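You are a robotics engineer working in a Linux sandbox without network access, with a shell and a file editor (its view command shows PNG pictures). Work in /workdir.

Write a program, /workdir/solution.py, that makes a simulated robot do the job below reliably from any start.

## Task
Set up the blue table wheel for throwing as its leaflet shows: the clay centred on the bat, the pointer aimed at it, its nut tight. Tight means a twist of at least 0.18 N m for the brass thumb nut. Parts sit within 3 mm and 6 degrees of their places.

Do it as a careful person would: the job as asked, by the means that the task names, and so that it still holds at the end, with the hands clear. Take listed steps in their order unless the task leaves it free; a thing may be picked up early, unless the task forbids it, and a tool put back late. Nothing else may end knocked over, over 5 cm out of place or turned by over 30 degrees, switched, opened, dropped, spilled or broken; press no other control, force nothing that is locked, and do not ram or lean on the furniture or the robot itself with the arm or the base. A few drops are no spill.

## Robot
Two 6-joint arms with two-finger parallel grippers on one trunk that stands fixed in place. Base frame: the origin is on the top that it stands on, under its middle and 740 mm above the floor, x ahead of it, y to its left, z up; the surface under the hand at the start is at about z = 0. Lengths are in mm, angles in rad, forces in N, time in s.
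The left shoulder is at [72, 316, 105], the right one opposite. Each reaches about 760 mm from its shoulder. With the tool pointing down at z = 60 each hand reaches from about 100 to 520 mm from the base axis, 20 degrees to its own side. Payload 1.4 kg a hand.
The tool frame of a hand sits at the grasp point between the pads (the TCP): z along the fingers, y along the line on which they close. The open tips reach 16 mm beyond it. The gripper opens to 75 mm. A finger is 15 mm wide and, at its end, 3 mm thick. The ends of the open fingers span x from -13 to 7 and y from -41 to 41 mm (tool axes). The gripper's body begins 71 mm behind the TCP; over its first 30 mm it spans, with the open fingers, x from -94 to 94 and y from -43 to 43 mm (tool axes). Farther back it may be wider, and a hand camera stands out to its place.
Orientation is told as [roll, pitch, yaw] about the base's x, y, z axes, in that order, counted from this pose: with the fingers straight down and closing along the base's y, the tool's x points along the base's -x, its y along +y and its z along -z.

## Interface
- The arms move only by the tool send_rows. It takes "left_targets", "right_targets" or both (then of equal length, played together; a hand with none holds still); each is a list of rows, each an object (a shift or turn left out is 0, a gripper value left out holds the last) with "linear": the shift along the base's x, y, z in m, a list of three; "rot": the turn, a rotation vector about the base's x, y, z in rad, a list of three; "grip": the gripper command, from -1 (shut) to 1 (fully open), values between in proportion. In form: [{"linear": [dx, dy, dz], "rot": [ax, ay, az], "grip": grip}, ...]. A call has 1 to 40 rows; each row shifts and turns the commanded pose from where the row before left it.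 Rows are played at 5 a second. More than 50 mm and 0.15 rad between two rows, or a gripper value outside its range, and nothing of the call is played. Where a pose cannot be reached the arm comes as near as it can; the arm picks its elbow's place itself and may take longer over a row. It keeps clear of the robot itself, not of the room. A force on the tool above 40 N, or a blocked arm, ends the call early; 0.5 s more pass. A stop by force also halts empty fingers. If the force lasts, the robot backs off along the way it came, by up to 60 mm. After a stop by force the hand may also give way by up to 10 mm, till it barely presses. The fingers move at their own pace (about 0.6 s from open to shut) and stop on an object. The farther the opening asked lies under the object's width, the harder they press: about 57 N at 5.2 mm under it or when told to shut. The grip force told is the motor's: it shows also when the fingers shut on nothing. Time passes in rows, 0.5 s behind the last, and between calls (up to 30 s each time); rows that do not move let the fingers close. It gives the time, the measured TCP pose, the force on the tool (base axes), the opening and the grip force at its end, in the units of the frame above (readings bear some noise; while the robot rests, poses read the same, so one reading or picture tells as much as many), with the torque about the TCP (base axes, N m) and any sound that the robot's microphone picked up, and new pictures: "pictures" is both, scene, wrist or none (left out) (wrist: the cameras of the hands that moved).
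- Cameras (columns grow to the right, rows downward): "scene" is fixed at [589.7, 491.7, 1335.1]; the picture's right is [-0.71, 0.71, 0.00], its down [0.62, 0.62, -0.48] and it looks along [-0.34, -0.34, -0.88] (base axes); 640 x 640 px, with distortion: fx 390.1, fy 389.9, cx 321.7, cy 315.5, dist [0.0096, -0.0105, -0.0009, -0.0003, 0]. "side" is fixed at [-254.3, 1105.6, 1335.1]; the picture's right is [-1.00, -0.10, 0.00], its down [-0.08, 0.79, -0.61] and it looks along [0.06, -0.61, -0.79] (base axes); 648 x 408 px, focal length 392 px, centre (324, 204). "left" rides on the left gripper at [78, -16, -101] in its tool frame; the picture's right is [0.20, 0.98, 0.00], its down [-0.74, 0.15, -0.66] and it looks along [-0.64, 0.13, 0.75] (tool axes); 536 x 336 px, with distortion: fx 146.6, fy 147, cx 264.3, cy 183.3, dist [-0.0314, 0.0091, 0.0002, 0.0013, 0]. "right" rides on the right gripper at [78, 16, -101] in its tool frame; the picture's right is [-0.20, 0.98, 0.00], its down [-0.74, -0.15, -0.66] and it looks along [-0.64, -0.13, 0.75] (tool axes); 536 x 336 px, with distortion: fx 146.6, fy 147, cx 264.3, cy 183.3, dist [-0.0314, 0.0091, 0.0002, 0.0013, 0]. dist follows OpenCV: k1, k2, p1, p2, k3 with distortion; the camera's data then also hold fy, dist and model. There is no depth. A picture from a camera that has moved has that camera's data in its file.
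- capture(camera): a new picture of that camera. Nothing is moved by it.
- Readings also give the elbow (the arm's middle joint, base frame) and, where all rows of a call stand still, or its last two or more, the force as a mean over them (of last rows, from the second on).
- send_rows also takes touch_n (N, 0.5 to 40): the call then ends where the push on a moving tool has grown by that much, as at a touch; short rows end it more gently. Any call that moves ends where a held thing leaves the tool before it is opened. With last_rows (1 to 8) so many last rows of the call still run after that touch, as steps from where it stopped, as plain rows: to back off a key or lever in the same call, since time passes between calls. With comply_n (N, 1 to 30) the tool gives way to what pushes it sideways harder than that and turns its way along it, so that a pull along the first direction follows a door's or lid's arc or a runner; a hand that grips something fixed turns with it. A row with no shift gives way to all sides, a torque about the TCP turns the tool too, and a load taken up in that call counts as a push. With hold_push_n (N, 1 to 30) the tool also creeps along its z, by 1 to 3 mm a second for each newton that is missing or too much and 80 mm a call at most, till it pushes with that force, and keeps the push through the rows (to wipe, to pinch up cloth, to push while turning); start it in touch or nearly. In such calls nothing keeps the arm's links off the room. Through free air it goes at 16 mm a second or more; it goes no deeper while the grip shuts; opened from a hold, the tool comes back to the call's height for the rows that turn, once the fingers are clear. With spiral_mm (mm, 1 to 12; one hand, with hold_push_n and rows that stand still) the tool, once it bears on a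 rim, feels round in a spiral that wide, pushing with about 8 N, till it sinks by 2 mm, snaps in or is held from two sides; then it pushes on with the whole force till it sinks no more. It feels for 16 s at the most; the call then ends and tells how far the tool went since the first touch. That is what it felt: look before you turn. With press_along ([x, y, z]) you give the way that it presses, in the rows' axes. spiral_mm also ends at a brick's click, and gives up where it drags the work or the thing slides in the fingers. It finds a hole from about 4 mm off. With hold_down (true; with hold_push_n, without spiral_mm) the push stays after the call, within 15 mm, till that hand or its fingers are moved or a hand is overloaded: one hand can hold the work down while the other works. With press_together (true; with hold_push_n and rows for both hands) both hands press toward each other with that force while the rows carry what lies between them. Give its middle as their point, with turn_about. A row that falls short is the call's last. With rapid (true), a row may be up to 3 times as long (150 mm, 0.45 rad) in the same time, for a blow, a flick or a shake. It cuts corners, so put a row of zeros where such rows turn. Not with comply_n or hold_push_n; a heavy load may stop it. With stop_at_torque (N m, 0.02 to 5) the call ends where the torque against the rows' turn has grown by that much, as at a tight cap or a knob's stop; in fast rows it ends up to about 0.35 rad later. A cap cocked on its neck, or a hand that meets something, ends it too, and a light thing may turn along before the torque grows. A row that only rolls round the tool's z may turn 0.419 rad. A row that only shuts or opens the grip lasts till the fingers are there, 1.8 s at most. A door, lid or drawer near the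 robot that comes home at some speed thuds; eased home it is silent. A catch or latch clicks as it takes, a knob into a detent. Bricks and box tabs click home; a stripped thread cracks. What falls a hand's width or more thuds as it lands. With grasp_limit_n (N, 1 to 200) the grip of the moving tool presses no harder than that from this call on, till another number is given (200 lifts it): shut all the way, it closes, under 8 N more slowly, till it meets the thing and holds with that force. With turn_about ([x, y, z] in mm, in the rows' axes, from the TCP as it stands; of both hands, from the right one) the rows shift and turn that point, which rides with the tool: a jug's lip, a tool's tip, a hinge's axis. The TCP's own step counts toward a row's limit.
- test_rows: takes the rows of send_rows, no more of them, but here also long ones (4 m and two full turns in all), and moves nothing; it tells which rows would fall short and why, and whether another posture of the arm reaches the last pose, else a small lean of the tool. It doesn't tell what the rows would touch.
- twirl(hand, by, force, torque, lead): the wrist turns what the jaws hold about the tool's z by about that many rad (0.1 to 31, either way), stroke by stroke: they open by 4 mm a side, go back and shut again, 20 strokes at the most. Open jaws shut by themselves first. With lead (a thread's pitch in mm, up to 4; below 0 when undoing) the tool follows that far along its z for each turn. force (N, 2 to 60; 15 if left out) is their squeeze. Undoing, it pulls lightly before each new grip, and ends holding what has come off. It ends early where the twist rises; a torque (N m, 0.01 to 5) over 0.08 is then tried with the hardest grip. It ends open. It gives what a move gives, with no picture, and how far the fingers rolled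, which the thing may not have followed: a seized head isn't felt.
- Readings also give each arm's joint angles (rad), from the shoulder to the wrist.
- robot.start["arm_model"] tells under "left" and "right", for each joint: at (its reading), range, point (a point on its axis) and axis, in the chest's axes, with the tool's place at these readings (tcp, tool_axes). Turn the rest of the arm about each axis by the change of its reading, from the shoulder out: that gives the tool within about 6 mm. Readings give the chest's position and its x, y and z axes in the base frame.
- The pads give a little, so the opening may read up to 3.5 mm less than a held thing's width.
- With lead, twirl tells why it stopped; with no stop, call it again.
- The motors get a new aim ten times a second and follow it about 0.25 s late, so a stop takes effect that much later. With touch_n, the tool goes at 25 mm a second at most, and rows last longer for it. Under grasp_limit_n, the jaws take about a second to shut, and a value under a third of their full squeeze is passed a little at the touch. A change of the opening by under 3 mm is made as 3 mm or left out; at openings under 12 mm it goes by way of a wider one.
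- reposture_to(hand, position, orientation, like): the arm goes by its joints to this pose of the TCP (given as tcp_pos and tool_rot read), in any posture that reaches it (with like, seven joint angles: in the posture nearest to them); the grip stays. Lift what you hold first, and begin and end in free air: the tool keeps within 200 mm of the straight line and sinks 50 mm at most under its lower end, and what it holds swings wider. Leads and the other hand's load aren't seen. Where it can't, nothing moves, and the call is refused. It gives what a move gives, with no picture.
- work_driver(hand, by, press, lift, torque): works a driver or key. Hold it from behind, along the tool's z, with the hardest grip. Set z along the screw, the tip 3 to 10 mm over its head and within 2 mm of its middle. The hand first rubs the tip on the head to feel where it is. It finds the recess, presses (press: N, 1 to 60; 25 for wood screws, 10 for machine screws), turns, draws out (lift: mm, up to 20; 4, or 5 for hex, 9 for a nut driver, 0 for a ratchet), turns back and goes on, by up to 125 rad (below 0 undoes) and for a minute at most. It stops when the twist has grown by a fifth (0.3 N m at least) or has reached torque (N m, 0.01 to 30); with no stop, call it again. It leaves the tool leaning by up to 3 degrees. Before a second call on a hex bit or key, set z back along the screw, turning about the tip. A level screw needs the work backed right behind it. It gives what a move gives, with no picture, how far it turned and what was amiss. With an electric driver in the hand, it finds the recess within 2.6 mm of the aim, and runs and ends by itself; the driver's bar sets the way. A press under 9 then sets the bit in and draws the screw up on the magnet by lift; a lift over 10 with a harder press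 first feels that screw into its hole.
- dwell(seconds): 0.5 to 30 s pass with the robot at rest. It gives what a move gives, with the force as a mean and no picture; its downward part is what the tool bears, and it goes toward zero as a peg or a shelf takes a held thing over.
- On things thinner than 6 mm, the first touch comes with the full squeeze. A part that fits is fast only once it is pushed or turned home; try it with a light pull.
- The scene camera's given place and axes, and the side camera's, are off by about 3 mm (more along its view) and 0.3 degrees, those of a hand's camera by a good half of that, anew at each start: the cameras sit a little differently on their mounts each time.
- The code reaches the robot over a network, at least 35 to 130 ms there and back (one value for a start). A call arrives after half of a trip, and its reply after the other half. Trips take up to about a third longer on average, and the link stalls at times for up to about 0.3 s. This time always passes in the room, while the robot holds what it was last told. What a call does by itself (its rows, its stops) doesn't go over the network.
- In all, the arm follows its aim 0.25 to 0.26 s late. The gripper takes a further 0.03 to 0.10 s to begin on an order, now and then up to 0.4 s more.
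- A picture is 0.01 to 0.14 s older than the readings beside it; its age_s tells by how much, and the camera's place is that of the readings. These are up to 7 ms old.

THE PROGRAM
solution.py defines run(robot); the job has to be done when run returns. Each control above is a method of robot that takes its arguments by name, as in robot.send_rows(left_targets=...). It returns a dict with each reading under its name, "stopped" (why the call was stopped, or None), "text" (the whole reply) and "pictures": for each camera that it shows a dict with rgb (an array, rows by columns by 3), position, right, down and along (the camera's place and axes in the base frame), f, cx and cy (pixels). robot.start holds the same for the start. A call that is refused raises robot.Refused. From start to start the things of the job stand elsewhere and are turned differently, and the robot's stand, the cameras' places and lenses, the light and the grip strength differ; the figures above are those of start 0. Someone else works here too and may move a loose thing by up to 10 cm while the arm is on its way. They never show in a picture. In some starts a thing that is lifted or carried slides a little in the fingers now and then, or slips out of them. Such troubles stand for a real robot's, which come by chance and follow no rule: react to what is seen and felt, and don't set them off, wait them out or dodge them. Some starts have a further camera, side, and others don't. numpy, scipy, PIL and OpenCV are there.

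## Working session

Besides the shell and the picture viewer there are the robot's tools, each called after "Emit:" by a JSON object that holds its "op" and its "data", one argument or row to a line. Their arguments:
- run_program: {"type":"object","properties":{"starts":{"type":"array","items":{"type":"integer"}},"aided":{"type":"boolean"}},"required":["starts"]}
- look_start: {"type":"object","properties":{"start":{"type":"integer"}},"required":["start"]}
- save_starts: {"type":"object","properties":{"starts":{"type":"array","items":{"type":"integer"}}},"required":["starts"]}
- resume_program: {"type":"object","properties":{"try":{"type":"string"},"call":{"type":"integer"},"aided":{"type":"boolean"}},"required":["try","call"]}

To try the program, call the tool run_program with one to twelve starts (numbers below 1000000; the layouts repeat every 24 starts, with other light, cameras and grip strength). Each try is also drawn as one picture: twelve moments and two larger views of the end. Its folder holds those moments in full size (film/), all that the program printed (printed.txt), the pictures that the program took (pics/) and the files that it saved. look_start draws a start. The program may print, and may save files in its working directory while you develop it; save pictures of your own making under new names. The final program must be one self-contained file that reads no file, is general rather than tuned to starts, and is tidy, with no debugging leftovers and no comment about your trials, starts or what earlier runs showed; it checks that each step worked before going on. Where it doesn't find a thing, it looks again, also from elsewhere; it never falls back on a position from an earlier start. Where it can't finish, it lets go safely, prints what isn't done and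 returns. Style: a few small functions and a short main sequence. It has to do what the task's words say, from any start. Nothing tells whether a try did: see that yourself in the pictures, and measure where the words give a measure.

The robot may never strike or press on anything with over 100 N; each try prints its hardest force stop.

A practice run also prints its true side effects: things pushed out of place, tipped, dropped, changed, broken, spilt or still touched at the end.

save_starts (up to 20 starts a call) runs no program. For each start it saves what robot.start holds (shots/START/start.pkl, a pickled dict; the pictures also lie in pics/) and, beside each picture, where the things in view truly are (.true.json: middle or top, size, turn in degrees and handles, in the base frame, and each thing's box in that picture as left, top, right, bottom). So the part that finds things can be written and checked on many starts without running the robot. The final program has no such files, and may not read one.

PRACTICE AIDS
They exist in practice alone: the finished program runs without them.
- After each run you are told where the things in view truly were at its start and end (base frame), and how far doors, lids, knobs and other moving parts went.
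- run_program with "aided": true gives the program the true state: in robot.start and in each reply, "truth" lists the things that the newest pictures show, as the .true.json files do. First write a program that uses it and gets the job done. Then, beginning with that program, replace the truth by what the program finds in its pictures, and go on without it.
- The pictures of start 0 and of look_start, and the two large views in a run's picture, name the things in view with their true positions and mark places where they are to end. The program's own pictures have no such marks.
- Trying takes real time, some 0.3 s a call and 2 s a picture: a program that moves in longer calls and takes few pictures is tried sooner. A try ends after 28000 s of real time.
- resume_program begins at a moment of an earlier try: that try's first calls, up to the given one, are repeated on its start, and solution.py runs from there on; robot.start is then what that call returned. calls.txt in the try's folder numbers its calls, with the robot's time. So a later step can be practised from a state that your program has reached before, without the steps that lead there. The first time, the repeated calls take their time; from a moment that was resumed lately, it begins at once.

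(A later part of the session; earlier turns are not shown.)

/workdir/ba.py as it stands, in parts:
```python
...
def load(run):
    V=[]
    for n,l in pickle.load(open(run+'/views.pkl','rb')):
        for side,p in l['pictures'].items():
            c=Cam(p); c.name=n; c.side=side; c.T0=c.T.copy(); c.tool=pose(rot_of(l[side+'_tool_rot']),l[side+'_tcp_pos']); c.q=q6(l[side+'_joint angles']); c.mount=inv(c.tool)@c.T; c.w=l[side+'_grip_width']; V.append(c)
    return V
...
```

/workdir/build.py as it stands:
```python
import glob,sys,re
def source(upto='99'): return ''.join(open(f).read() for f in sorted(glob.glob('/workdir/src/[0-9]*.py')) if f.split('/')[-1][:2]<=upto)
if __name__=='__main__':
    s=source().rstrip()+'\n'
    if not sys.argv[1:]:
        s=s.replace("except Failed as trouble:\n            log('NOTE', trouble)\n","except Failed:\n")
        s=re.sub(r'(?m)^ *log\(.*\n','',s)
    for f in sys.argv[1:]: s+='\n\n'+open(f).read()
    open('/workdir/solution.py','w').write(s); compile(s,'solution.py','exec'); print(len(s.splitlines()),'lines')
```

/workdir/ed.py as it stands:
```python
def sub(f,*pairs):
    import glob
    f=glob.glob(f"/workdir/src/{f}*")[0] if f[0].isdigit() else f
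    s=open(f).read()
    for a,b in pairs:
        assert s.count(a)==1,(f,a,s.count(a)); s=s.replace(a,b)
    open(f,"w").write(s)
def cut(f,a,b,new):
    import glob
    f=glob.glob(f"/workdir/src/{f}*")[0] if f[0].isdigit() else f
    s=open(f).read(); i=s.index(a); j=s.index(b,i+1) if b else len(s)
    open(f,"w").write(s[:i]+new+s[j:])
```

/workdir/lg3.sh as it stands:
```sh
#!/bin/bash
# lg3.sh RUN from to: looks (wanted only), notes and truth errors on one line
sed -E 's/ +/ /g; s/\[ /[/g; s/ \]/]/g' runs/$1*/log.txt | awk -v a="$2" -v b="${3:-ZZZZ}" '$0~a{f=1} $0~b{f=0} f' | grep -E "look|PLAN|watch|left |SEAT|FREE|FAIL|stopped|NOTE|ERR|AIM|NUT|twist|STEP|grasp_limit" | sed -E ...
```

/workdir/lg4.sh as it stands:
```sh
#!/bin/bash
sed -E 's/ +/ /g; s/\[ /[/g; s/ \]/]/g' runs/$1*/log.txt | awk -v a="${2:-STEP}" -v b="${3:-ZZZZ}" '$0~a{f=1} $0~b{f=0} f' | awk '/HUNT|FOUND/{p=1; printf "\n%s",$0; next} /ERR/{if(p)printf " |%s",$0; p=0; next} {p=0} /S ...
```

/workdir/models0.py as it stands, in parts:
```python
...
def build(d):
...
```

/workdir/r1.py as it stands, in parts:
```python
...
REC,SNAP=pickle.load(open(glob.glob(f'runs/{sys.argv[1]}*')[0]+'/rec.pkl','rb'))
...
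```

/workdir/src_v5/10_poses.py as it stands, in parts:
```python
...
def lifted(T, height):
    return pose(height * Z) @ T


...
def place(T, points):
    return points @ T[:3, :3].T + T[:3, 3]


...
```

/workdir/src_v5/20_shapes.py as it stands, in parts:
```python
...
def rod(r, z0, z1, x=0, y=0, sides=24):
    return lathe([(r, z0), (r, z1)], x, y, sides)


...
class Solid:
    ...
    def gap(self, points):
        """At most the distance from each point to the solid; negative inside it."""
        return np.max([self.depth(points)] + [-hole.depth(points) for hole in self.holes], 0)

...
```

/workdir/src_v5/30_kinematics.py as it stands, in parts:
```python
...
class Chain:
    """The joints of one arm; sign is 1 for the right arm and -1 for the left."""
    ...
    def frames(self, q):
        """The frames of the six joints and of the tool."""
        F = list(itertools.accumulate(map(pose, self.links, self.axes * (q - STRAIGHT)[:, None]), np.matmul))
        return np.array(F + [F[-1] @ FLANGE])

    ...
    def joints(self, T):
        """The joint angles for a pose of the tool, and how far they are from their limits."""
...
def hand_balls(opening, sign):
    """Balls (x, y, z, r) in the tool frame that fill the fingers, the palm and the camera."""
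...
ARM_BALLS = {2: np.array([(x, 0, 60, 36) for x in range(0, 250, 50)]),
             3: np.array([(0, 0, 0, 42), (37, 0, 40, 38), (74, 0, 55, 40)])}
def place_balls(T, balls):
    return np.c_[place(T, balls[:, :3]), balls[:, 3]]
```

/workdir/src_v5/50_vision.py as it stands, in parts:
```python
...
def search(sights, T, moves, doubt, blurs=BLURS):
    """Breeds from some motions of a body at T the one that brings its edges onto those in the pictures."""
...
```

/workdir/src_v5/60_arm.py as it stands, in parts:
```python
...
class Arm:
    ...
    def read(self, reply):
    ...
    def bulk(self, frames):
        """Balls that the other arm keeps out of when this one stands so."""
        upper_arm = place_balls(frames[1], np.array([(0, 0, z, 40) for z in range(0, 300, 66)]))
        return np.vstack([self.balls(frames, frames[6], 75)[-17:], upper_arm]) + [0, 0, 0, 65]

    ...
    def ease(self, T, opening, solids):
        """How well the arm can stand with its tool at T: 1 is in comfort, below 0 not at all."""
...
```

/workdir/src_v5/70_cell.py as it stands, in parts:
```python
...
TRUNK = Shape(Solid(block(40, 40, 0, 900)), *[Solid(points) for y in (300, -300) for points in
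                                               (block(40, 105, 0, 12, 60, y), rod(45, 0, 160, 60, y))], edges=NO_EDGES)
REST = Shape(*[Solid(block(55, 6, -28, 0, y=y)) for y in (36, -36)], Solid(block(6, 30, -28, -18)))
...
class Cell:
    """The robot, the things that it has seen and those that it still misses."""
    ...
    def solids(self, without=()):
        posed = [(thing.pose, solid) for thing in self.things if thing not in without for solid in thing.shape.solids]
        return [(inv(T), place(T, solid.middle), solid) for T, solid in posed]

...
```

```bash
cd /workdir; cat > b2.py <<'E'
import build,pickle,re,collections
exec(build.source('90')); exec(open('devlib.py').read())
out=pickle.load(open('runs/038_start90/probe.pkl','rb'))
rows=[]; free=[]
def gaps(side,T):
    ch=Chain(1 if side=='right' else -1); q,_=ch.joints(T); F=ch.frames(q); hb=hand_balls(75,ch.sign)
    B=np.vstack([place_balls(T,hb)]+[place_balls(F[k],b) for k,b in ARM_BALLS.items() if k==3]); hb=np.vstack([hb,ARM_BALLS[3]+[900,0,0,0]])
    G=np.array([s.gap(B[:,:3])-B[:,3] for s in TRUNK.solids]); 
    up=place(F[1],np.array([(0,0,z) for z in range(0,270,10)])); G=np.vstack([G,cdist(B[:,:3],up).min(1)-B[:,3]-30])
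    return G,hb,B
for side,path,t in out:
    if 'every' in t: free.append((side,path[-1])); continue
    if "robot's body" not in t: continue
    k=int(re.search(r'\(row (\d+)',t).group(1))
    if k<=12: continue
    T=path[k-2]; G,hb,B=gaps(side,T); i,j=np.unravel_index(G.argmin(),G.shape)
    rows.append((i,G.min(),side[0],T[:3,3].round(),T[:3,2].round(1),hb[j].round(),G.min(1).round()))
for r in sorted(rows,key=lambda r:(r[0],r[1])): print(r[0],round(r[1]),*r[2:])
F=np.array([gaps(*f)[0].min(1) for f in free]); print(np.sort(F,0)[:8].round().T)
E
python b2.py
```

```text
0 -72 r [81. 33. 90.] [ 0.6  0.5 -0.6] [974.   0.  55.  40.] [-72. 122. 169. 132. 141. 157.]
0 -63 l [108.  33. 115.] [ 0.7 -0.3 -0.6] [974.   0.  55.  40.] [-63. 111. 135. 170. 228. 145.]
0 -53 r [ 65. -99. 110.] [ 0.1 -0.  -1. ] [974.   0.  55.  40.] [-53. 202. 246.  82.  99. 101.]
0 -53 r [ 62. -61. 125.] [-0.  0. -1.] [974.   0.  55.  40.] [-53. 161. 200.  99. 119. 120.]
0 -49 l [ 71.  49. 135.] [-0. -0. -1.] [974.   0.  55.  40.] [-49. 107. 139. 171. 207. 141.]
0 -46 r [132.  -5.  70.] [ 0.3  0.  -0.9] [900.   0.   0.  42.] [-46. 135. 171. 119. 180. 172.]
0 -44 l [91. -5. 75.] [ 0.4 -0.5 -0.7] [974.   0.  55.  40.] [-44.  88. 113. 133. 192. 145.]
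0 -44 l [ 82.   0. 125.] [ 0.1 -0.  -1. ] [  86.  -18. -109.   16.] [-44. 142. 194. 139. 161. 173.]
0 -41 r [162.  59.  55.] [ 0.6  0.1 -0.8] [900.   0.   0.  42.] [-41.  75. 121. 175. 233. 179.]
0 -40 l [ 68. -43.  35.] [ 0.3 -0.4 -0.9] [900.   0.   0.  42.] [-40. 127. 184.  89. 144. 166.]
0 -40 l [103. -29.  75.] [ 0.4 -0.7 -0.5] [974.   0.  55.  40.] [-40.  99.  83. 133. 191. 112.]
0 -37 r [ 85. -45.  80.] [-0.1  0.3 -1. ] [-78.  52. -74.  15.] [-37. 154. 213. 107.  96.  97.]
0 -36 l [ 62. -14. 115.] [-0.3 -0.8 -0.5] [-68. -52. -52.  14.] [-36.  74.  87. 151. 214. 120.]
0 -33 r [77. 40. 70.] [-0.2  0.1 -1. ] [-44.  52. -74.  15.] [-33.  95. 114. 136. 209. 181.]
0 -28 r [ 66. -51.  40.] [-0.1  0.  -1. ] [  86.   18. -109.   16.] [-28. 159. 231.  73. 138. 133.]
0 -28 r [ 68. -68.  45.] [ 0.1  0.5 -0.9] [-78.  52. -74.  15.] [-28. 205. 267.  66.  59.  56.]
0 -28 l [164.  13. 110.] [ 0.7  0.1 -0.7] [  86.  -18. -109.   16.] [-28. 123. 185. 139. 163. 171.]
0 -28 r [113.  70. 115.] [ 0.4  0.7 -0.6] [974.   0.  55.  40.] [-28.  93. 146. 142. 132. 155.]
0 -26 r [ 88. -89.  60.] [ 0. -0. -1.] [-78.  52. -74.  15.] [-26. 169. 200.  94.  70.  63.]
0 -26 l [129. -59.  55.] [ 0.8 -0.1 -0.5] [ -44.    0. -175.   36.] [-26. 184. 243.  73. 117. 180.]
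0 -26 l [114.   6.  50.] [-0. -0. -1.] [-78. -52. -74.  15.] [-26. 127. 190. 112. 156. 178.]
0 -25 r [124. -70.  55.] [ 0.1 -0.  -1. ] [974.   0.  55.  40.] [-25. 170. 229.  69. 118. 114.]
0 -25 l [ 89. -25.  65.] [-0.1 -0.2 -1. ] [-48. -52. -52.  14.] [-25. 119. 171. 102. 143. 158.]
0 -23 r [ 78. -45.  25.] [-0.3  0.1 -0.9] [-78. -12. -74.  15.] [-23. 148. 210.  82. 143. 138.]
0 -23 r [ 85. -50.  60.] [ 0.4  0.3 -0.9] [-10. -52. -74.  15.] [-23. 205. 264.  50.  92.  88.]
0 -21 l [146. -60.  30.] [ 0.3 -0.1 -0.9] [  86.  -18. -109.   16.] [-21. 188. 260.  69. 127. 180.]
0 -18 l [154.  58.  25.] [ 0.4  0.  -0.9] [  86.  -18. -109.   16.] [-18.  69. 146. 158. 230. 141.]
0 -18 r [75. 75. 30.] [-0.2  0.5 -0.9] [ -7.  52. -52.  14.] [-18.  74. 124. 127. 192. 172.]
0 -16 l [112. -11.  25.] [-0.1  0.  -1. ] [-78.  12. -74.  15.] [-16. 126. 185. 120. 157. 176.]
0 -16 r [141. -61.  25.] [ 0.2 -0.2 -1. ] [900.   0.   0.  42.] [-16. 114. 173.  88. 151. 147.]
0 -15 r [128.  66.  20.] [ 0.2  0.2 -1. ] [  86.   18. -109.   16.] [-15.  59. 113. 169. 230. 180.]
0 -14 l [76. 35. 20.] [-0.3 -0.4 -0.9] [-68. -52. -52.  14.] [-14.  40. 108. 161. 224. 108.]
0 -13 l [82. 98. 40.] [-0.  0. -1.] [-68. -52. -52.  14.] [-13.  85.  62. 152. 213.  58.]
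0 -12 r [ 121. -106.   20.] [ 0.1  0.  -1. ] [974.   0.  55.  40.] [-12. 223. 281.  30.  61.  58.]
0 -10 l [63. 54. 25.] [-0.2 -0.6 -0.8] [-78. -12. -74.  15.] [-10.  33.  59. 194. 258.  64.]
0 -10 l [ 97. -34.  35.] [-0.  -0.5 -0.8] [-44. -52. -74.  15.] [-10.  82. 144. 115. 179. 140.]
0 -9 l [188.  35.  65.] [ 0.8 -0.2 -0.5] [ -44.    0. -175.   36.] [ -9.  86. 127. 163. 223. 141.]
0 -8 r [ 81. -67.  25.] [ 0.3  0.2 -0.9] [ -7. -52. -52.  14.] [ -8. 225. 283.  23.  70.  71.]
0 -8 l [96. 66. 25.] [-0.   0.1 -1. ] [-10. -52. -74.  15.] [ -8. 115. 104. 126. 169.  87.]
0 -7 r [163.  60.  40.] [ 0.4  0.3 -0.9] [  86.   18. -109.   16.] [ -7.  77. 144. 176. 222. 177.]
0 -4 r [ 74. -49.  55.] [-0.2  0.7 -0.7] [-68.  52. -52.  14.] [ -4. 204. 270.  46.  57.  57.]
0 -4 r [109.   5.  30.] [ 0.1  0.8 -0.6] [-10.  52. -74.  15.] [ -4. 171. 230.  49.  52.  73.]
0 -3 r [ 71. -90.  55.] [-0.   0.4 -0.9] [974.   0.  55.  40.] [ -3. 231. 291.  78.  22.  18.]
0 -2 l [ 120. -128.   35.] [ 0.4 -0.1 -0.9] [-78. -52. -74.  15.] [ -2. 233. 293.  24.  68. 181.]
0 -2 l [189.  58.  30.] [ 0.7  0.  -0.8] [  86.  -18. -109.   16.] [ -2.  71. 150. 158. 224. 146.]
0 0 l [ 144. -137.   35.] [ 0.4 -0.6 -0.7] [  86.  -18. -109.   16.] [ -0. 191. 239.  24.  73. 177.]
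0 0 r [135. 219.  70.] [ 0.4  0.7 -0.6] [900.   0.   0.  42.] [  0.  44.  10. 211. 271. 180.]
0 1 l [142. 133.  70.] [ 0.6  0.  -0.8] [974.   0.  55.  40.] [  1.  44.  56. 236. 302.  52.]
0 6 r [ 64. 198.  75.] [-0.2  0.7 -0.7] [900.   0.   0.  42.] [  6.  47.  30. 224. 280. 181.]
0 8 r [65. 49. 65.] [-0.3  0.  -1. ] [  6. -39.  14.   2.] [  8.  87. 148. 162. 233. 180.]
0 9 r [ 72. -66.  45.] [-0.2  0.7 -0.7] [-78.  12. -74.  15.] [  9. 217. 282.  38.  45.  49.]
0 10 r [ 65. 140.  40.] [ 0.2  0.2 -1. ] [  86.   18. -109.   16.] [ 10.  21.  23. 245. 313. 182.]
0 16 r [ 85. 179.  65.] [-0.1  0.5 -0.9] [900.   0.   0.  42.] [ 16.  36.  33. 228. 289. 182.]
0 16 r [  92. -124.   30.] [ 0.7  0.2 -0.7] [974.   0.  55.  40.] [ 16. 251. 313.  25.  54.  52.]
0 20 l [  75. -159.   75.] [ 0.6 -0.3 -0.7] [900.   0.   0.  42.] [ 20. 255. 319.  47.  30. 182.]
0 25 l [165. 161.  45.] [ 0.4  0.  -0.9] [974.   0.  55.  40.] [ 25.  33.  29. 260. 318.  26.]
0 35 r [  73. -151.   75.] [ 0.1  0.  -1. ] [937.   0.  40.  38.] [ 35. 245. 309.  47.  45.  43.]
1 15 l [ 82. 119.  20.] [-0.3 -0.6 -0.7] [  86.  -18. -109.   16.] [ 52.  15.  27. 263. 328.  47.]
1 21 r [ 77. 166.  50.] [-0.3  0.4 -0.9] [  6. -39.  14.   2.] [ 25.  21.  23. 238. 306. 182.]
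2 -9 l [ 74. 128. 105.] [ 0.1 -0.5 -0.9] [  86.  -18. -109.   16.] [ 34.  76.  -9. 269. 331.  13.]
2 -6 l [171. 305. 130.] [ 0.7  0.2 -0.7] [  86.  -18. -109.   16.] [171. 102.  -6. 406. 470.  17.]
2 -6 l [133. 354.  95.] [ 0.2  0.4 -0.9] [-10.  52. -74.  15.] [176.  66.  -6. 411. 472.  18.]
2 -6 l [220. 321. 100.] [ 0.5  0.2 -0.9] [  86.  -18. -109.   16.] [208.  95.  -6. 443. 505.  14.]
2 -6 l [162. 274.  95.] [ 0.6  0.1 -0.8] [-10.  52. -74.  15.] [135.  67.  -6. 370. 433.  22.]
2 -5 l [203. 386. 100.] [ 0.3  0.2 -0.9] [  86.  -18. -109.   16.] [259.  81.  -5. 494. 555.  14.]
2 0 l [140. 420. 105.] [ 0.2  0.3 -0.9] [  86.  -18. -109.   16.] [252.  76.   0. 487. 547.  11.]
2 4 l [110. 391. 105.] [ 0.3  0.  -1. ] [-10. -52. -74.  15.] [284.  76.   4. 519. 579.  18.]
2 4 l [127. 125. 125.] [ 0.3 -0.6 -0.7] [  86.  -18. -109.   16.] [ 35.  97.   4. 270. 331.  15.]
2 5 l [139. 382.  30.] [ 0. -0. -1.] [  86.  -18. -109.   16.] [275.  32.   5. 510. 577.  17.]
2 5 l [224. 275. 130.] [ 0.3 -0.4 -0.9] [-78.  52. -74.  15.] [200. 103.   5. 435. 509.  22.]
2 8 l [213. 271.  50.] [ 0.1 -0.1 -1. ] [  86.  -18. -109.   16.] [153.  73.   8. 367. 457.  17.]
2 8 l [199. 256. 140.] [ 0.5 -0.2 -0.8] [  86.  -18. -109.   16.] [147. 111.   8. 378. 456.  11.]
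2 9 l [195. 227. 130.] [ 0.1 -0.5 -0.9] [-78.  52. -74.  15.] [159. 103.   9. 392. 471.  18.]
2 11 l [231. 407. 140.] [ 0.6  0.5 -0.6] [  86.  -18. -109.   16.] [238. 113.  11. 473. 534.  19.]
2 12 r [ 86. 171.  75.] [ 0.4  0.3 -0.9] [-68.  52. -52.  14.] [ 31.  46.  12. 266. 324. 182.]
2 12 l [206. 347.  70.] [ 0.4  0.3 -0.8] [  86.  -18. -109.   16.] [196.  70.  12. 431. 493.  17.]
2 15 l [ 96. 113. 110.] [ 0.3 -0.7 -0.7] [  86.  -18. -109.   16.] [ 29.  82.  15. 264. 322.  17.]
2 16 l [186. 275.  50.] [ 0.4  0.1 -0.9] [  86.  -18. -109.   16.] [164.  56.  16. 399. 460.  24.]
2 19 l [103. 174.  75.] [-0.2 -0.5 -0.9] [-10. -52. -74.  15.] [ 82.  46.  19. 304. 370.  28.]
2 20 l [114. 144.  40.] [-0.3 -0.8 -0.6] [ -44.    0. -175.   36.] [ 99.  24.  20. 312. 382.  34.]
2 20 r [ 97. 195.  65.] [-0.6  0.4 -0.7] [-68. -52. -52.  14.] [ 72.  38.  20. 285. 356. 183.]
2 24 r [ 75. 190.  75.] [ 0.5  0.3 -0.9] [  6. -39.  14.   2.] [ 35.  48.  24. 270. 337. 182.]
2 31 l [187. 164.  50.] [ 0.6 -0.3 -0.7] [ -44.    0. -175.   36.] [ 75.  42.  31. 292. 366.  45.]
3 41 r [ 219. -131.   30.] [ 0.5  0.3 -0.8] [  86.   18. -109.   16.] [ 93. 256. 345.  41.  50.  56.]
4 -11 r [ 167. -285.   60.] [ 0.1 -0.  -1. ] [  86.   18. -109.   16.] [180. 415. 487.  54. -11.   9.]
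4 -6 r [ 111. -346.  100.] [ 0.3 -0.4 -0.9] [-10.  12. -74.  15.] [181. 416. 474.  71.  -6.   5.]
4 -5 r [ 117. -173.  100.] [ 0.2  0.3 -0.9] [  86.   18. -109.   16.] [ 52. 287. 349.  71.  -5.  10.]
4 -5 r [ 238. -312.   95.] [ 0.4  0.  -0.9] [  86.   18. -109.   16.] [205. 438. 519. 113.  -5.  15.]
4 -4 r [ 164. -160.  125.] [ 0.3  0.5 -0.8] [  86.   18. -109.   16.] [ 71. 290. 356.  96.  -4.  17.]
4 -4 r [ 127. -406.  120.] [ 0.4 -0.3 -0.9] [  86.   18. -109.   16.] [269. 504. 563.  91.  -4.  15.]
4 -3 r [ 186. -332.  115.] [ 0.5 -0.3 -0.8] [  86.   18. -109.   16.] [190. 425. 483.  87.  -3.  17.]
4 0 r [ 176. -348.  115.] [ 0.6  0.1 -0.8] [  86.   18. -109.   16.] [239. 474. 545.  87.  -0.  19.]
4 1 r [  73. -165.  110.] [-0.1  0.4 -0.9] [  86.   18. -109.   16.] [ 51. 286. 349.  81.   1.  17.]
4 4 r [ 192. -292.  100.] [ 0.3 -0.  -1. ] [  86.   18. -109.   16.] [185. 420. 492.  84.   4.  10.]
4 4 r [ 160. -255.  140.] [ 0.5  0.2 -0.8] [  86.   18. -109.   16.] [144. 379. 448. 111.   4.   5.]
4 6 r [ 179. -357.   75.] [ 0.3 -0.3 -0.9] [  86.   18. -109.   16.] [196. 431. 492.  50.   6.  20.]
4 7 r [ 185. -237.  130.] [ 0.4  0.2 -0.9] [  86.   18. -109.   16.] [130. 356. 430. 101.   7.   9.]
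4 7 r [ 139. -199.   65.] [-0.   0.1 -1. ] [  86.   18. -109.   16.] [ 75. 281. 352.  36.   7.  26.]
4 8 r [ 219. -417.  130.] [ 0.5 -0.5 -0.7] [  86.   18. -109.   16.] [250. 485. 546. 102.   8.  19.]
4 8 r [ 166. -383.   75.] [ 0.7  0.  -0.7] [-10.  52. -74.  15.] [277. 512. 577.  58.   8.  19.]
4 9 r [  88. -416.  110.] [ 0.2 -0.2 -0.9] [  86.   18. -109.   16.] [261. 496. 556.  81.   9.  15.]
4 9 r [  92. -185.   90.] [ 0.1  0.1 -1. ] [  86.   18. -109.   16.] [ 37. 272. 336.  61.   9.   9.]
4 9 r [  82. -128.  135.] [ 0.5  0.4 -0.8] [-78.  52. -74.  15.] [ 48. 283. 341. 109.   9.  21.]
4 15 l [  72. -184.   70.] [-0.3 -0.4 -0.8] [-68.  52. -52.  14.] [ 26. 244. 310.  41.  15. 182.]
4 18 r [ 127. -122.   70.] [-0.2  0.6 -0.8] [-78. -52. -74.  15.] [ 79. 291. 359.  46.  18.  19.]
4 21 r [ 207. -211.   65.] [ 0.   0.1 -1. ] [-78. -52. -74.  15.] [155. 319. 415.  59.  21.  22.]
4 33 r [ 62. -84.  75.] [-0.3  0.8 -0.6] [  86.   18. -109.   16.] [ 39. 248. 310.  37.  33.  38.]
4 33 r [ 208. -120.   65.] [ 0.5  0.6 -0.6] [  86.   18. -109.   16.] [ 81. 268. 341.  40.  33.  37.]
4 35 r [ 236. -170.   35.] [ 0.5  0.3 -0.8] [  86.   18. -109.   16.] [116. 295. 389.  43.  35.  39.]
5 2 l [ 72. 212. 130.] [ 0.1 -0.5 -0.9] [  86.  -18. -109.   16.] [114. 101.  10. 349. 409.   2.]
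5 3 l [124. 280. 130.] [ 0.4 -0.2 -0.9] [  86.  -18. -109.   16.] [163. 101.   4. 398. 463.   3.]
5 4 l [156. 287. 110.] [ 0.1 -0.  -1. ] [  86.  -18. -109.   16.] [175.  81.  31. 410. 483.   4.]
5 5 l [156. 287. 135.] [ 0.4 -0.1 -0.9] [  86.  -18. -109.   16.] [175. 106.  26. 410. 483.   5.]
5 6 r [ 144. -271.  130.] [ 0.1  0.1 -1. ] [  86.   18. -109.   16.] [138. 373. 445. 101.  30.   6.]
5 6 l [168. 329. 110.] [ 0.1  0.  -1. ] [  86.  -18. -109.   16.] [223.  81.  32. 458. 528.   6.]
5 10 r [  66. -401.  105.] [ 0.1 -0.2 -1. ] [  86.   18. -109.   16.] [243. 478. 538.  76.  13.  10.]
5 18 r [ 157. -213.   60.] [ 0.2 -0.1 -1. ] [ -7. -52. -52.  14.] [ 91. 326. 384.  35.  21.  18.]
5 19 l [179. 276.  75.] [ 0.  -0.1 -1. ] [ -7. -52. -52.  14.] [141.  47.  19. 376. 443.  19.]
5 19 r [ 127. -152.   55.] [ 0.3  0.1 -0.9] [-78.  52. -74.  15.] [ 34. 269. 331.  30.  24.  19.]
5 20 r [ 197. -330.   55.] [ 0.4  0.4 -0.8] [-10.  52. -74.  15.] [219. 454. 525.  57.  20.  20.]
5 24 l [199. 225.  55.] [ 0.4  0.3 -0.9] [-44. -52. -74.  15.] [ 34.  41.  28. 262. 326.  24.]
5 28 r [ 190. -357.   20.] [ 0.4  0.2 -0.9] [-10.  52. -74.  15.] [242. 477. 551.  43.  28.  28.]
[[-22. -21. -19. -17. -16. -15. -15. -11.]
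 [  9.   9.  10.  12.  17.  18.  19.  21.]
 [ 20.  25.  26.  28.  28.  30.  32.  32.]
 [  3.   7.  11.  12.  13.  13.  14.  16.]
 [ 21.  24.  26.  27.  27.  28.  28.  35.]
 [ 18.  21.  24.  25.  29.  31.  31.  32.]]
```

```bash
cd /workdir; python - <<'E'
from ed import *
sub('60',("for z in range(0, 300, 66)]))","for z in range(-80, 300, 68)]))"))
sub('70',("rod(45, 0, 160, 60, y))]","rod(60, 0, 160, 60, y))]"))
E
cat > b3.py <<'E'
import build,pickle,re,collections
exec(build.source('90')); exec(open('devlib.py').read())
def log(*a): pass
out=pickle.load(open('runs/038_start90/probe.pkl','rb'))
class R: start=pickle.load(open('shots/18/start.pkl','rb'))
cell=Cell(R); S=cell.solids(); bad=[]; good=[]
for side,path,t in out:
    arm=cell.arms[side=='right']
    if 'every' in t: good.append(arm.ease(lifted(path[-1],8),75,S)); continue
    k=int(re.search(r'\(row (\d+)',t).group(1))
    if k>12: bad.append((round(arm.ease(path[k-1],75,S),2),side,path[k-1][:3,3].round(),path[k-1][:3,2].round(1)))
print(np.histogram(good,[-99,0,.3,.6,.9,1.1])[0]); [print(b) for b in sorted(bad,key=lambda b:-b[0])[:8]]
E
python b3.py; cat t7.py; nproc
```

```text
[ 48  22  16  14 196]
(1.0, 'left', array([199., 225.,  50.]), array([ 0.4,  0.3, -0.9]))
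(1.0, 'left', array([165., 161.,  40.]), array([ 0.4,  0. , -0.9]))
(1.0, 'right', array([  73., -151.,   70.]), array([ 0.1,  0. , -1. ]))
(1.0, 'right', array([ 127., -152.,   50.]), array([ 0.3,  0.1, -0.9]))
(1.0, 'right', array([65., 49., 60.]), array([-0.3,  0. , -1. ]))
(1.0, 'right', array([ 157., -213.,   55.]), array([ 0.2, -0.1, -1. ]))
(1.0, 'right', array([  92., -124.,   25.]), array([ 0.7,  0.2, -0.7]))
(np.float64(0.73), 'right', array([ 219., -131.,   25.]), array([ 0.5,  0.3, -0.8]))
import build,sys; exec(build.source('90')); exec(open('devlib.py').read())
def log(*a): pass
def desc(T):
    z=T[:3,2]; y=T[:3,1]; h=np.degrees(np.arctan2(-y[0],y[1])); return f'h{h:.0f}t{np.degrees(np.arctan2(z@[np.cos(h*DEG),np.sin(h*DEG),0],-z[2])):.0f}'
def world(n):
    class R: start=pickle.load(open(f'shots/{n}/start.pkl','rb'))
    cell=Cell(R)
    for k,T in layout_truth(n):
        for b in [b for b in cell.missing if b.name==k][:1]: b.put(T,[1]*6); cell.enter(b)
    return cell
def fake_install(cell,part,base,seat):
    global out
    out+=f' |{part.name[:4]}'
    for leg in range(3):
        m,hold,spot=Planner(cell,part).plan(part.pose,like(base.pose@seat,part.name))
        if not hold: out+=' NONE'; break
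        out+=f' {hold.arm.side[0]}{m:.2f}'
        if spot is None: break
        out+=f' via{spot[:2,3].round()}'.replace('. ',',').replace('.]',']'); part.put(spot,[1]*6)
    part.put(seat,[1]*6,base)
def fake_tighten(cell,nut,post):
    global out
    a,t,H=stroke_room(cell,nut); out+=f' |{a.side[0]} t{t/DEG:.0f} {(H[0]-H[-1])/DEG:.0f}'
def fake_aim(cell,pointer,post,seat):
    global out
    P=Planner(cell,pointer); h=P.sift([h._replace(opening=42) for h in P.holds(UPRIGHT) if h.grasp.point[0]>50],[post.parent.pose@seat],0); out+=f' |aim {h[0].arm.side[0]}{h[0].merit:.2f}' if h else ' NONE'
if __name__=='__main__':
    install,tighten,aim_pointer=fake_install,fake_tighten,fake_aim
    for n in map(int,sys.argv[1:]) if sys.argv[1:] else range(24):
        cell=world(n); out=f'{n} wy{cell.named("wheel")[0].pose[1,3]:.0f}'
        if cell.missing: print(n,'no truth for',[b.name for b in cell.missing]); continue
        for f in leaflet(cell).values(): f()
        print(out,flush=True)
2
```

```bash
cd /workdir; (python t7.py 0 1 2 3 4 5 6 7 8 9 10 11 > t7a.out &) ; python t7.py 12 13 14 15 16 17 18 19 20 21 22 23 > t7b.out; sleep 15; cat t7a.out t7b.out | sed 's/ via\[/@[/g; s/  */ /g' | cut -c1-230
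```

```text
0 wy230 |pan l0.90 |pan l0.64 |head l0.63 |pin l0.83 |pin l0.75 |bat l0.50 |ball l0.96 |post r0.80 |poin l0.53@[358,489] l0.88 |nut l0.88 |l t40 95 |aim l0.52
1 no truth for ['rack']
2 wy130 |pan l0.84 |pan l0.70 |head l1.00 |pin r0.67 |pin r0.83 |bat r0.83 |ball r0.78 |post r0.84 |poin l0.58 |nut r0.79 |l t50 95 |aim l0.52
3 wy130 |pan l0.84 |pan l0.70 |head l1.00 |pin r0.67 |pin r0.83 |bat r0.83 |ball r0.77 |post r0.84 |poin l0.58 |nut r0.79 |l t50 95 |aim l0.52
4 no truth for ['rack']
5 wy130 |pan l0.84 |pan l0.70 |head r0.83 |pin l0.75 |pin r0.83 |bat r0.61@[ 280,-105] l1.00 |ball l0.79 |post r0.84 |poin l0.29@[419,328] l0.83 |nut r0.79 |l t50 95 |aim l0.52
6 wy130 |pan l0.84 |pan l0.70 |head l1.00 |pin r0.67 |pin r0.83 |bat r0.83 |ball l0.79 |post r0.84 |poin l0.48@[362,377] l0.83 |nut r0.79 |l t50 95 |aim l0.52
7 wy130 |pan l0.84 |pan l0.70 |head l1.00 |pin r0.67 |pin r0.83 |bat r0.83 |ball r0.78 |post r0.84 |poin l0.48@[328,459] l0.83 |nut r0.79 |l t50 95 |aim l0.52
8 wy130 |pan l0.84 |pan l0.70 |head l1.00 |pin r0.67 |pin r0.83 |bat r0.83 |ball r0.78 |post r0.84 |poin l0.40@[328,459] l0.83 |nut r0.79 |l t50 95 |aim l0.52
9 wy230 |pan l0.90 |pan l0.64 |head l0.63 |pin l0.83 |pin l0.75 |bat l0.50 |ball l0.96 |post r0.80 |poin l0.45@[358,489] l0.88 |nut r0.53@[280, -5] l0.92 |l t40 95 |aim l0.52
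10 wy230 |pan l0.90 |pan l0.64 |head l0.63 |pin l0.83 |pin l0.75 |bat l0.50 |ball l0.96 |post r0.80 |poin l0.88 |nut l0.51 |l t40 95 |aim l0.52
11 wy230 |pan l0.90 |pan l0.64 |head l0.63 |pin l0.83 |pin l0.75 |bat l0.50 |ball l0.96 |post r0.80 |poin l0.37@[392,407] l0.88 |nut r0.57@[280, -5] l0.92 |l t40 95 |aim l0.52
12 no truth for ['rack']
13 wy130 |pan l0.84 |pan l0.70 |head l1.00 |pin r0.67 |pin r0.83 |bat r0.65@[ 280,-105] l1.00 |ball l0.79 |post r0.84 |poin l0.18@[380,306] l0.69 |nut r0.79 |l t50 95 |aim l0.52
14 wy230 |pan l0.90 |pan l0.64 |head l0.63 |pin l0.83 |pin l0.75 |bat l0.50 |ball l0.96 |post r0.80 |poin l0.40@[358,489] l0.88 |nut r0.53@[280, -5] l0.92 |l t40 95 |aim l0.52
15 no truth for ['rack']
16 wy130 |pan l0.84 |pan l0.70 |head r0.83 |pin r0.67 |pin r0.83 |bat r0.83 |ball l0.88 |post r0.84 |poin l0.42 |nut r0.79 |l t50 95 |aim l0.52
17 wy130 |pan l0.84 |pan l0.70 |head r0.83 |pin r0.67 |pin r0.83 |bat r0.83 |ball r0.78 |post r0.84 |poin l0.40@[328,459] l0.83 |nut r0.79 |l t50 95 |aim l0.52
18 wy130 |pan l0.84 |pan l0.70 |head r0.83 |pin r0.67 |pin r0.83 |bat r0.83 |ball l0.71 |post r0.84 |poin l0.13@[362,377] l0.83 |nut r0.79 |l t50 95 |aim l0.52
19 wy130 |pan l0.84 |pan l0.70 |head l1.00 |pin r0.67 |pin r0.83 |bat r0.83 |ball r0.53@[ 280,-105] l0.96 |post r0.84 |poin l0.47 |nut r0.79 |l t50 95 |aim l0.52
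20 wy130 |pan l0.84 |pan l0.70 |head l1.00 |pin r0.67 |pin r0.83 |bat r0.83 |ball l0.79 |post r0.84 |poin l0.10@[362,377] l0.83 |nut r0.48@[ 280,-105] l0.83 |l t50 95 |aim l0.52
21 wy130 |pan l0.84 |pan l0.70 |head l1.00 |pin r0.67 |pin r0.83 |bat r0.83 |ball r0.78 |post r0.84 |poin l0.83 |nut r0.79 |l t50 95 |aim l0.52
22 wy130 |pan l0.84 |pan l0.70 |head l1.00 |pin r0.67 |pin r0.83 |bat r0.83 |ball r0.78 |post r0.84 |poin l0.48@[362,377] l0.83 |nut r0.79 |l t50 95 |aim l0.52
23 wy130 |pan l0.84 |pan l0.70 |head r0.83 |pin r0.67 |pin r0.83 |bat r0.83 |ball l0.79 |post r0.84 |poin l0.40@[328,459] l0.83 |nut r0.79 |l t50 95 |aim l0.52
```

```bash
cd /workdir; for s in 100 103 98 99 102 105 106; do echo "== $s"; ./lg4.sh 037_start$s | cut -c1-150 | grep -E "NOTE|HUNT"; done; ./lg3.sh 037_start106 "STEP aiming" | cut -c1-200
```

```text
== 100
NOTE the pan slipped out of the fingers
 HUNT pan 3 [383. 607. 0.] 50 -> 0.88 [379.5 535.9 0.3 -0.2 -0. 1.8] 13s | ERR pan [-0. -0.1 0. 0.2 0.]
 HUNT pan 5 [378. 597. 0.] 8 -> 0.87 [380.4 537.5 0.4 -0.1 -0. 1.6] 11s | ERR pan [-0.6 0.7 0.2 0.2 0.]
NOTE the nut slipped out of the fingers
 HUNT nut 3 [643. -72. 0.] 50 -> 0.78 [643.3 -74.6 -0.1 0. -0. 30.7] 18s | ERR nut [0.8 -3.2 -0.3 0.1 0.]
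 HUNT nut 5 [643. -75. 0.] 8 -> 0.74 [643.3 -74.1 -0.2 -0. 0. 25.3] 12s | ERR nut [0.6 -2.7 -0.4 0.1 0.]
NOTE the nut slipped out of the fingers
 HUNT nut 3 [276. -2. 0.] 50 -> 0.84 [277.7 -3.5 -0.1 -0. 0. -92.2] 17s | ERR nut [-0.6 -0.9 0.4 0.1 0.]
 HUNT nut 5 [278. -3. 0.] 8 -> 0.84 [277.6 -3.2 0.2 -0. 0. -86.] 8s | ERR nut [-0.8 -0.6 0.7 0.1 0.]
== 103
== 98
NOTE the pan is not where it was
 HUNT pan 3 [371. 510. 0.] 50 -> 0.8 [457.2 429.2 0.3 0. -0.1 0.6] 14s | ERR pan [0.1 1.6 0.6 0.1 0.]
 HUNT pan 5 [456. 491. 0.] 8 -> 0.78 [458.3 429.2 -1.5 0.1 0.1 0.6] 15s | ERR pan [1.1 2.3 -1.3 0.3 0.]
NOTE off its seat [-1.14 -1.83 -0.32 1.41 1.03 -0.04] -0.4
== 99
NOTE off its seat [2.34 1.85 -0.14 -0.86 1.62 -0.49] -0.3
NOTE the pointer is not where it was
 HUNT pointer 3 [543. 324. 0.] 50 -> 0.82 [512.4 364.3 -0.3 -0.2 -0.3 89.] 44s | ERR pointer [0.3 2.2 -0.7 0.3 0.]
 HUNT pointer 5 [513. 409. 0.] 8 -> 0.82 [512.2 364.4 -0.4 -0.2 -0.5 89.2] 35s | ERR pointer [0.1 2.2 -0.7 0.5 0.]
== 102
== 105
== 106

STEP aiming the pointer
 look561 l WHEE:0.83 POIN:0.82!5([-0.2 0.3 -0.]7.8) POST:0.69([-0.1 0.1 0.]6.8) rest:0.63 | ERR pointer [-0.2 -0.8 1.1 1.1 2.] post [-0.1 -0.2 0.3 0.9 2.]
 AIM [-1.89 1.22 -0.03 -0.6 -0.91 1.12]
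```

```bash
cd /workdir; cat > fin.py <<'E'
import pickle,sys,glob,numpy as np
for d in sorted(glob.glob(f'runs/{sys.argv[1]}*')):
    try: REC,_=pickle.load(open(d+'/rec.pkl','rb'))
    except Exception as e: print(d,e); continue
    n=int(d.split('start')[1])%24; wy=430 if n==15 else 230 if n in(0,1,4,9,10,11,12,14) else 130; last={}
    for c,o,r in REC:
        for t in r.get('truth') or []: last[t['name']]=t
    nom={'aluminium head':(380,wy),'small red bat':(380,wy),'stiff clay ball':(380,wy),'gauge post':(481.9,wy-101.9),'gauge pointer':(450.4,wy-70.4),'brass thumb nut':(481.9,wy-101.9)}
    print(d[5:],' '.join(f"{k.split()[-1]}({last[k]['centre'][0]-v[0]:.1f},{last[k]['centre'][1]-v[1]:.1f} y{last[k]['yaw']:.0f} t{last[k]['tilt']:.0f})" for k,v in nom.items() if k in last))
if len(sys.argv)>2: print(last['gauge pointer'],last['gauge post'],last['brass thumb nut'],sep='\n')
E
python fin.py 037 1; python fin.py 035; grep -h AIM runs/037*/log.txt
```

```text
037_start100 head(0.0,0.0 y-89 t0) bat(-1.0,1.0 y-89 t0) ball(0.0,-1.0 y14 t0) post(0.1,0.9 y-46 t1) pointer(-0.4,1.4 y-45 t1) nut(-0.9,0.9 y-103 t1)
037_start102 head(0.0,0.0 y-91 t0) bat(0.0,0.0 y-91 t0) ball(-1.0,0.0 y-61 t0) post(0.1,0.9 y-46 t1) pointer(-0.4,1.4 y-46 t1) nut(-0.9,0.9 y-86 t1)
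037_start103 head(0.0,0.0 y-91 t0) bat(-1.0,-1.0 y-90 t0) ball(0.0,0.0 y-139 t0) post(0.1,0.9 y-46 t0) pointer(0.6,0.4 y-45 t0) nut(0.1,0.9 y-88 t0)
037_start104 head(0.0,0.0 y-91 t0) bat(-1.0,0.0 y-91 t0) ball(0.0,0.0 y-157 t0) post(-0.9,0.9 y-45 t1) pointer(-0.4,1.4 y-46 t1) nut(-0.9,1.9 y-33 t1)
037_start105 head(0.0,0.0 y-88 t0) bat(1.0,1.0 y-88 t0) ball(0.0,0.0 y8 t0) post(0.1,-0.1 y-41 t0) pointer(-0.4,-0.6 y-45 t0) nut(0.1,-0.1 y-157 t0)
037_start106 head(0.0,0.0 y-88 t0) bat(0.0,0.0 y-87 t0) ball(-1.0,0.0 y-16 t0) post(-0.9,0.9 y-46 t2) pointer(-2.4,1.4 y-44 t2) nut(-1.9,1.9 y-79 t2)
037_start111 head(0.0,0.0 y92 t0) bat(1.0,0.0 y-88 t0) ball(1.0,0.0 y-118 t0) post(0.1,0.9 y-44 t0) pointer(0.6,0.4 y-45 t0) nut(0.1,0.9 y-118 t0)
037_start90 head(0.0,0.0 y-90 t0) bat(-1.0,1.0 y-90 t0) ball(-2.0,1.0 y-90 t0) post(0.1,0.9 y-47 t1) pointer(-0.4,1.4 y-45 t1) nut(-0.9,0.9 y-92 t1)
037_start98 head(0.0,0.0 y-90 t0) bat(-1.0,1.0 y-90 t0) ball(-1.0,1.0 y-63 t0) post(0.1,-0.1 y-41 t0) pointer(0.6,-0.6 y-45 t0) nut(0.1,-0.1 y-37 t0)
037_start99 head(0.0,0.0 y-90 t0) bat(-2.0,0.0 y-90 t0) ball(-2.0,-1.0 y-48 t0) post(0.1,0.9 y-46 t1) pointer(-0.4,1.4 y-46 t1) nut(-0.9,1.9 y-102 t1)
{'name': 'gauge pointer', 'centre': [450.0, 61.0, 183.0], 'size': [111.0, 22.0, 15.0], 'yaw': -46.0, 'tilt': 1, 'foot_top_z': [174.0, 191.0]}
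{'name': 'gauge post', 'centre': [482.0, 29.0, 134.0], 'size': [12.0, 12.0, 136.0], 'yaw': -46.0, 'tilt': 1, 'foot_top_z': [66.0, 202.0]}
{'name': 'brass thumb nut', 'centre': [481.0, 30.0, 198.0], 'size': [27.0, 27.0, 14.0], 'yaw': -102.0, 'tilt': 1, 'foot_top_z': [191.0, 205.0]}
035_start111 head(0.0,0.0 y90 t0) bat(1.0,0.0 y-91 t0) ball(3.0,1.0 y-121 t0) post(0.1,0.9 y-44 t0) pointer(0.6,0.4 y-46 t0) nut(0.1,0.9 y-104 t0)
035_start77 head(0.0,0.0 y-90 t0) bat(1.0,1.0 y-90 t0) ball(1.0,1.0 y-52 t0) post(0.1,0.9 y-46 t1) pointer(-0.4,0.4 y-45 t1) nut(-0.9,0.9 y-133 t1)
035_start90 head(0.0,0.0 y-91 t0) bat(1.0,1.0 y-91 t0) ball(0.0,0.0 y46 t0) post(0.1,0.9 y-46 t1) pointer(-0.4,1.4 y-46 t1) nut(-0.9,1.9 y-90 t1)
035_start92 head(0.0,0.0 y-91 t0) bat(1.0,1.0 y-91 t0) ball(1.0,0.0 y-49 t0) post(0.1,0.9 y-43 t1) pointer(-1.4,0.4 y-45 t1) nut(-0.9,0.9 y-130 t1)
035_start96 head(0.0,0.0 y-90 t0) bat(-1.0,-1.0 y-90 t0) ball(-1.0,-2.0 y41 t0) post(0.1,-0.1 y-40 t0) pointer(0.6,0.4 y-46 t0) nut(0.1,-0.1 y-79 t0)
035_start97 head(0.0,0.0 y-90 t0) bat(0.0,0.0 y-90 t0) ball(0.0,0.0 y-110 t0) post(0.1,-0.1 y-40 t0) pointer(0.6,0.4 y-46 t0) nut(0.1,-0.1 y-153 t0)
   AIM [-0.1   0.55  0.52 -0.32 -0.23 -3.84]
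   AIM [-0.17  0.31  0.02 -0.12 -0.17 -0.32]
   AIM [-0.91 -0.95  0.74 -0.15 -0.69 -4.59]
   AIM [-0.76 -0.29  0.05 -0.   -0.45 -1.22]
   AIM [-0.33 -0.38  0.05  0.07 -0.26 -3.26]
   AIM [-0.13 -0.35  0.05  0.13 -0.22 -0.52]
   AIM [-0.3  -0.24  0.03  0.05 -0.2  -2.25]
   AIM [-0.31 -0.    0.05 -0.04 -0.22 -0.7 ]
   AIM [-0.08  0.07  0.05 -0.16 -0.09 -7.5 ]
   AIM [ 0.13 -0.32  0.05  0.05  0.02  0.42]
   AIM [-1.89  1.22 -0.03 -0.6  -0.91  1.12]
   AIM [-1.2  -0.78  1.12  0.24 -0.31 -5.49]
   AIM [ 0.09 -0.75  0.08  0.14  0.14 -0.19]
   AIM [-0.02  0.27  0.02 -0.14 -0.05 -0.36]
   AIM [-0.22 -0.19  1.25 -0.13 -0.42 -8.23]
   AIM [ 0.16 -0.43  0.05  0.18 -0.07 -0.41]
   AIM [-0.31 -0.27  0.03 -0.07 -0.13 -2.44]
   AIM [-0.7   0.26  0.   -0.11 -0.37 -0.73]
```

```bash
cd /workdir; cat > fin2.py <<'E'
import pickle,sys,glob,numpy as np
for d in sorted(sum([glob.glob(f'runs/{a}*') for a in sys.argv[1:]],[])):
    REC,_=pickle.load(open(d+'/rec.pkl','rb')); last=None; out=[]
    for k,(c,o,r) in enumerate(REC):
        T={t['name']:t for t in r.get('truth') or []}
        if r.get('pictures') and 'gauge post' in T and 'gauge pointer' in T and 180<T['gauge pointer']['centre'][2]<187 and T['gauge post']['centre'][2]>130:
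            nz=T.get('brass thumb nut',{'centre':[0,0,0]})['centre'][2]
            s=(int(T['gauge post']['yaw']%90-45),int(T['gauge pointer']['yaw']+45),int(nz) if 190<nz<206 else 0)
            if s!=last: out.append(f'{s[0]},{s[1]}'+(f'@{s[2]-198}' if s[2] else ''))
            last=s
    print(d[5:],' '.join(out))
E
python fin2.py 035 037
```

```text
035_start111 0,-2 -5,-6@1 -4,-2@1 -3,-4@0 -5,-6@0 -4,-6@0 1,-1@0
035_start77 0,1 -4,-2@1 -3,-3@0 -5,-4@0 -4,-3@0 -3,-2@0 -1,0@0
035_start90 1,0 -4,-4@1 -3,-4@1 -5,-5@0 -3,-4@0 -1,-1@0
035_start92 0,1 -3,-1@1 -4,-5@1 -4,-1@0 -5,0@0 -4,-5@0 -3,-4@0 2,0@0
035_start96 1,-1 -5,-5@1 -4,-5@1 -1,-5@1 -4,-8@0 -4,-10@0 -5,-10@0 -4,-10@0 5,-1@0
035_start97 0,-1 -5,-5@1 -5,-4@1 -4,-7@1 -5,-8@0 -4,-10@0 -2,-8@0 -3,-8@0 5,-1@0
037_start100 0,0 -4,-5@1 -4,-3@1 -4,-2@0 -4,0@0 -5,-4@0 -4,-3@0 -1,0@0
037_start102 1,1 0,1 -4,-5@1 -3,-2@1 -3,-3@1 -4,-5@0 -4,-4@0 -5,-5@0 -4,-4@0 -1,-1@0
037_start103 0,-1 -5,-5@1 -4,-4@1 -4,-5@1 -4,-1@0 -4,-2@0 -4,-3@0 -3,-3@0 -1,0@0
037_start104 1,0 -4,-4@1 -5,-5@0 -4,-5@0 0,0@0 -2,-2@0 0,-1@0
037_start105 0,-1 -5,-5@1 -4,-4@1 -4,-5@1 -2,-2@0 -4,-7@0 -4,-8@0 -4,-7@0 4,0@0
037_start106 0,0 -3,-3@1 -3,-2@1 -4,-1@0 -3,-3@0 -4,-2@0 -1,1@0
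037_start111 -1,-4 -5,-5@1 -5,-6@1 -4,-5@1 -3,-5@0 -4,-6@0 -4,-5@0 1,0@0
037_start90 0,0 -5,-5@1 -3,-3@1 -4,-4@0 -1,1@0 -5,-3@0 -2,0@0
037_start98 0,0 -5,-5@1 -4,-8@0 -5,-9@0 -4,-9@0 -4,-8@0 4,0@0
037_start99 1,1 -5,-5@1 -4,-5@1 -4,-4@1 -4,-4@0 -5,-4@0 -4,-4@0 -3,-3@0 -1,-1@0
```

```bash
cd /workdir; for s in 035_start96 035_start97 037_start98 037_start105 037_start100 037_start102; do echo "== $s"; sed -E 's/ +/ /g; s/\[ /[/g; s/ \]/]/g' runs/$s/log.txt | awk '/STEP tighten/{f=1} /STEP aiming/{f=0} f' | grep -E "NUT [0-9]|twist|stop_at_torque" | sed -E 's/.*stop_at_torque.* M \[[^,]*, [^,]*, ([^]]*)\] w [0-9. ]*(stopped in row [0-9]+)?.*/M\1 \2/' | tail -22 | tr '\n' '|'; echo; done; cat runs/037_start98/printed.txt | head; ls runs/037_start98
```

```text
== 035_start96
M0.07 | NUT 127.4 False|M0.07 | NUT 127.2 False|M0.04 | NUT 127.0 False|M0.07 | NUT 126.5 False|M0.09 | NUT 126.0 False|M0.01 | NUT 125.7 False|M0.01 | NUT 125.9 False|M0.05 | NUT 125.7 False|M-0.01 stopped in row 15| NUT 125.3 True| twist 0.17| twist 0.28| twist 0.26| twist 0.37|
== 035_start97
M0.01 | NUT 126.5 False|M0.05 | NUT 126.2 False|M0.06 | NUT 125.5 False|M0.07 | NUT 125.1 False|M0.04 | NUT 124.6 False|M0.06 | NUT 124.4 False|M0.05 stopped in row 8| NUT 124.2 True| twist 0.12| twist 0.17| twist 0.11| twist 0.01| twist 0.18| twist 0.23| twist 0.28| twist 0.37|
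== 037_start98
 NUT 127.4 False|M0.08 | NUT 127.2 False|M0.02 | NUT 126.9 False|M0.07 | NUT 126.6 False|M0.03 | NUT 126.4 False|M0.03 | NUT 125.7 False|M0.06 | NUT 125.3 False|M0.06 | NUT 125.0 False|M0.07 | NUT 125.1 False|M0.02 stopped in row 18| NUT 125.4 True| twist 0.24| twist 0.29| twist 0.35|
== 037_start105
 NUT 127.2 False|M0.05 | NUT 127.0 False|M0.08 | NUT 126.9 False|M0.01 | NUT 126.7 False|M0.04 | NUT 126.1 False|M0.05 | NUT 125.7 False|M0.05 | NUT 125.5 False|M0.06 | NUT 125.4 False|M0.08 | NUT 125.1 False|M0.0 stopped in row 6| NUT 124.7 True| twist 0.21| twist 0.26| twist 0.34|
== 037_start100
M0.03 | NUT 127.1 False|M0.04 | NUT 126.7 False|M0.05 | NUT 126.3 False|M0.05 | NUT 126.2 False|M0.06 | NUT 126.1 False|M0.07 | NUT 125.8 False|M0.09 | NUT 125.4 False|M0.0 stopped in row 4| NUT 125.3 True| twist 0.12| twist 0.05| twist 0.05| twist 0.26| twist 0.28| twist 0.37|
== 037_start102
M0.08 | NUT 128.1 False|M0.03 | NUT 127.7 False|M0.06 | NUT 127.4 False|M0.07 | NUT 127.1 False|M0.03 | NUT 126.7 False|M0.06 | NUT 126.2 False|M0.05 | NUT 126.6 False|M0.09 | NUT 126.2 False|M0.04 stopped in row 6| NUT 126.1 True| twist 0.21| twist 0.27| twist 0.29| twist 0.37|
calls.txt
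film
film.png
log.txt
ov
pics
printed.txt
rec.pkl
solution.py
```

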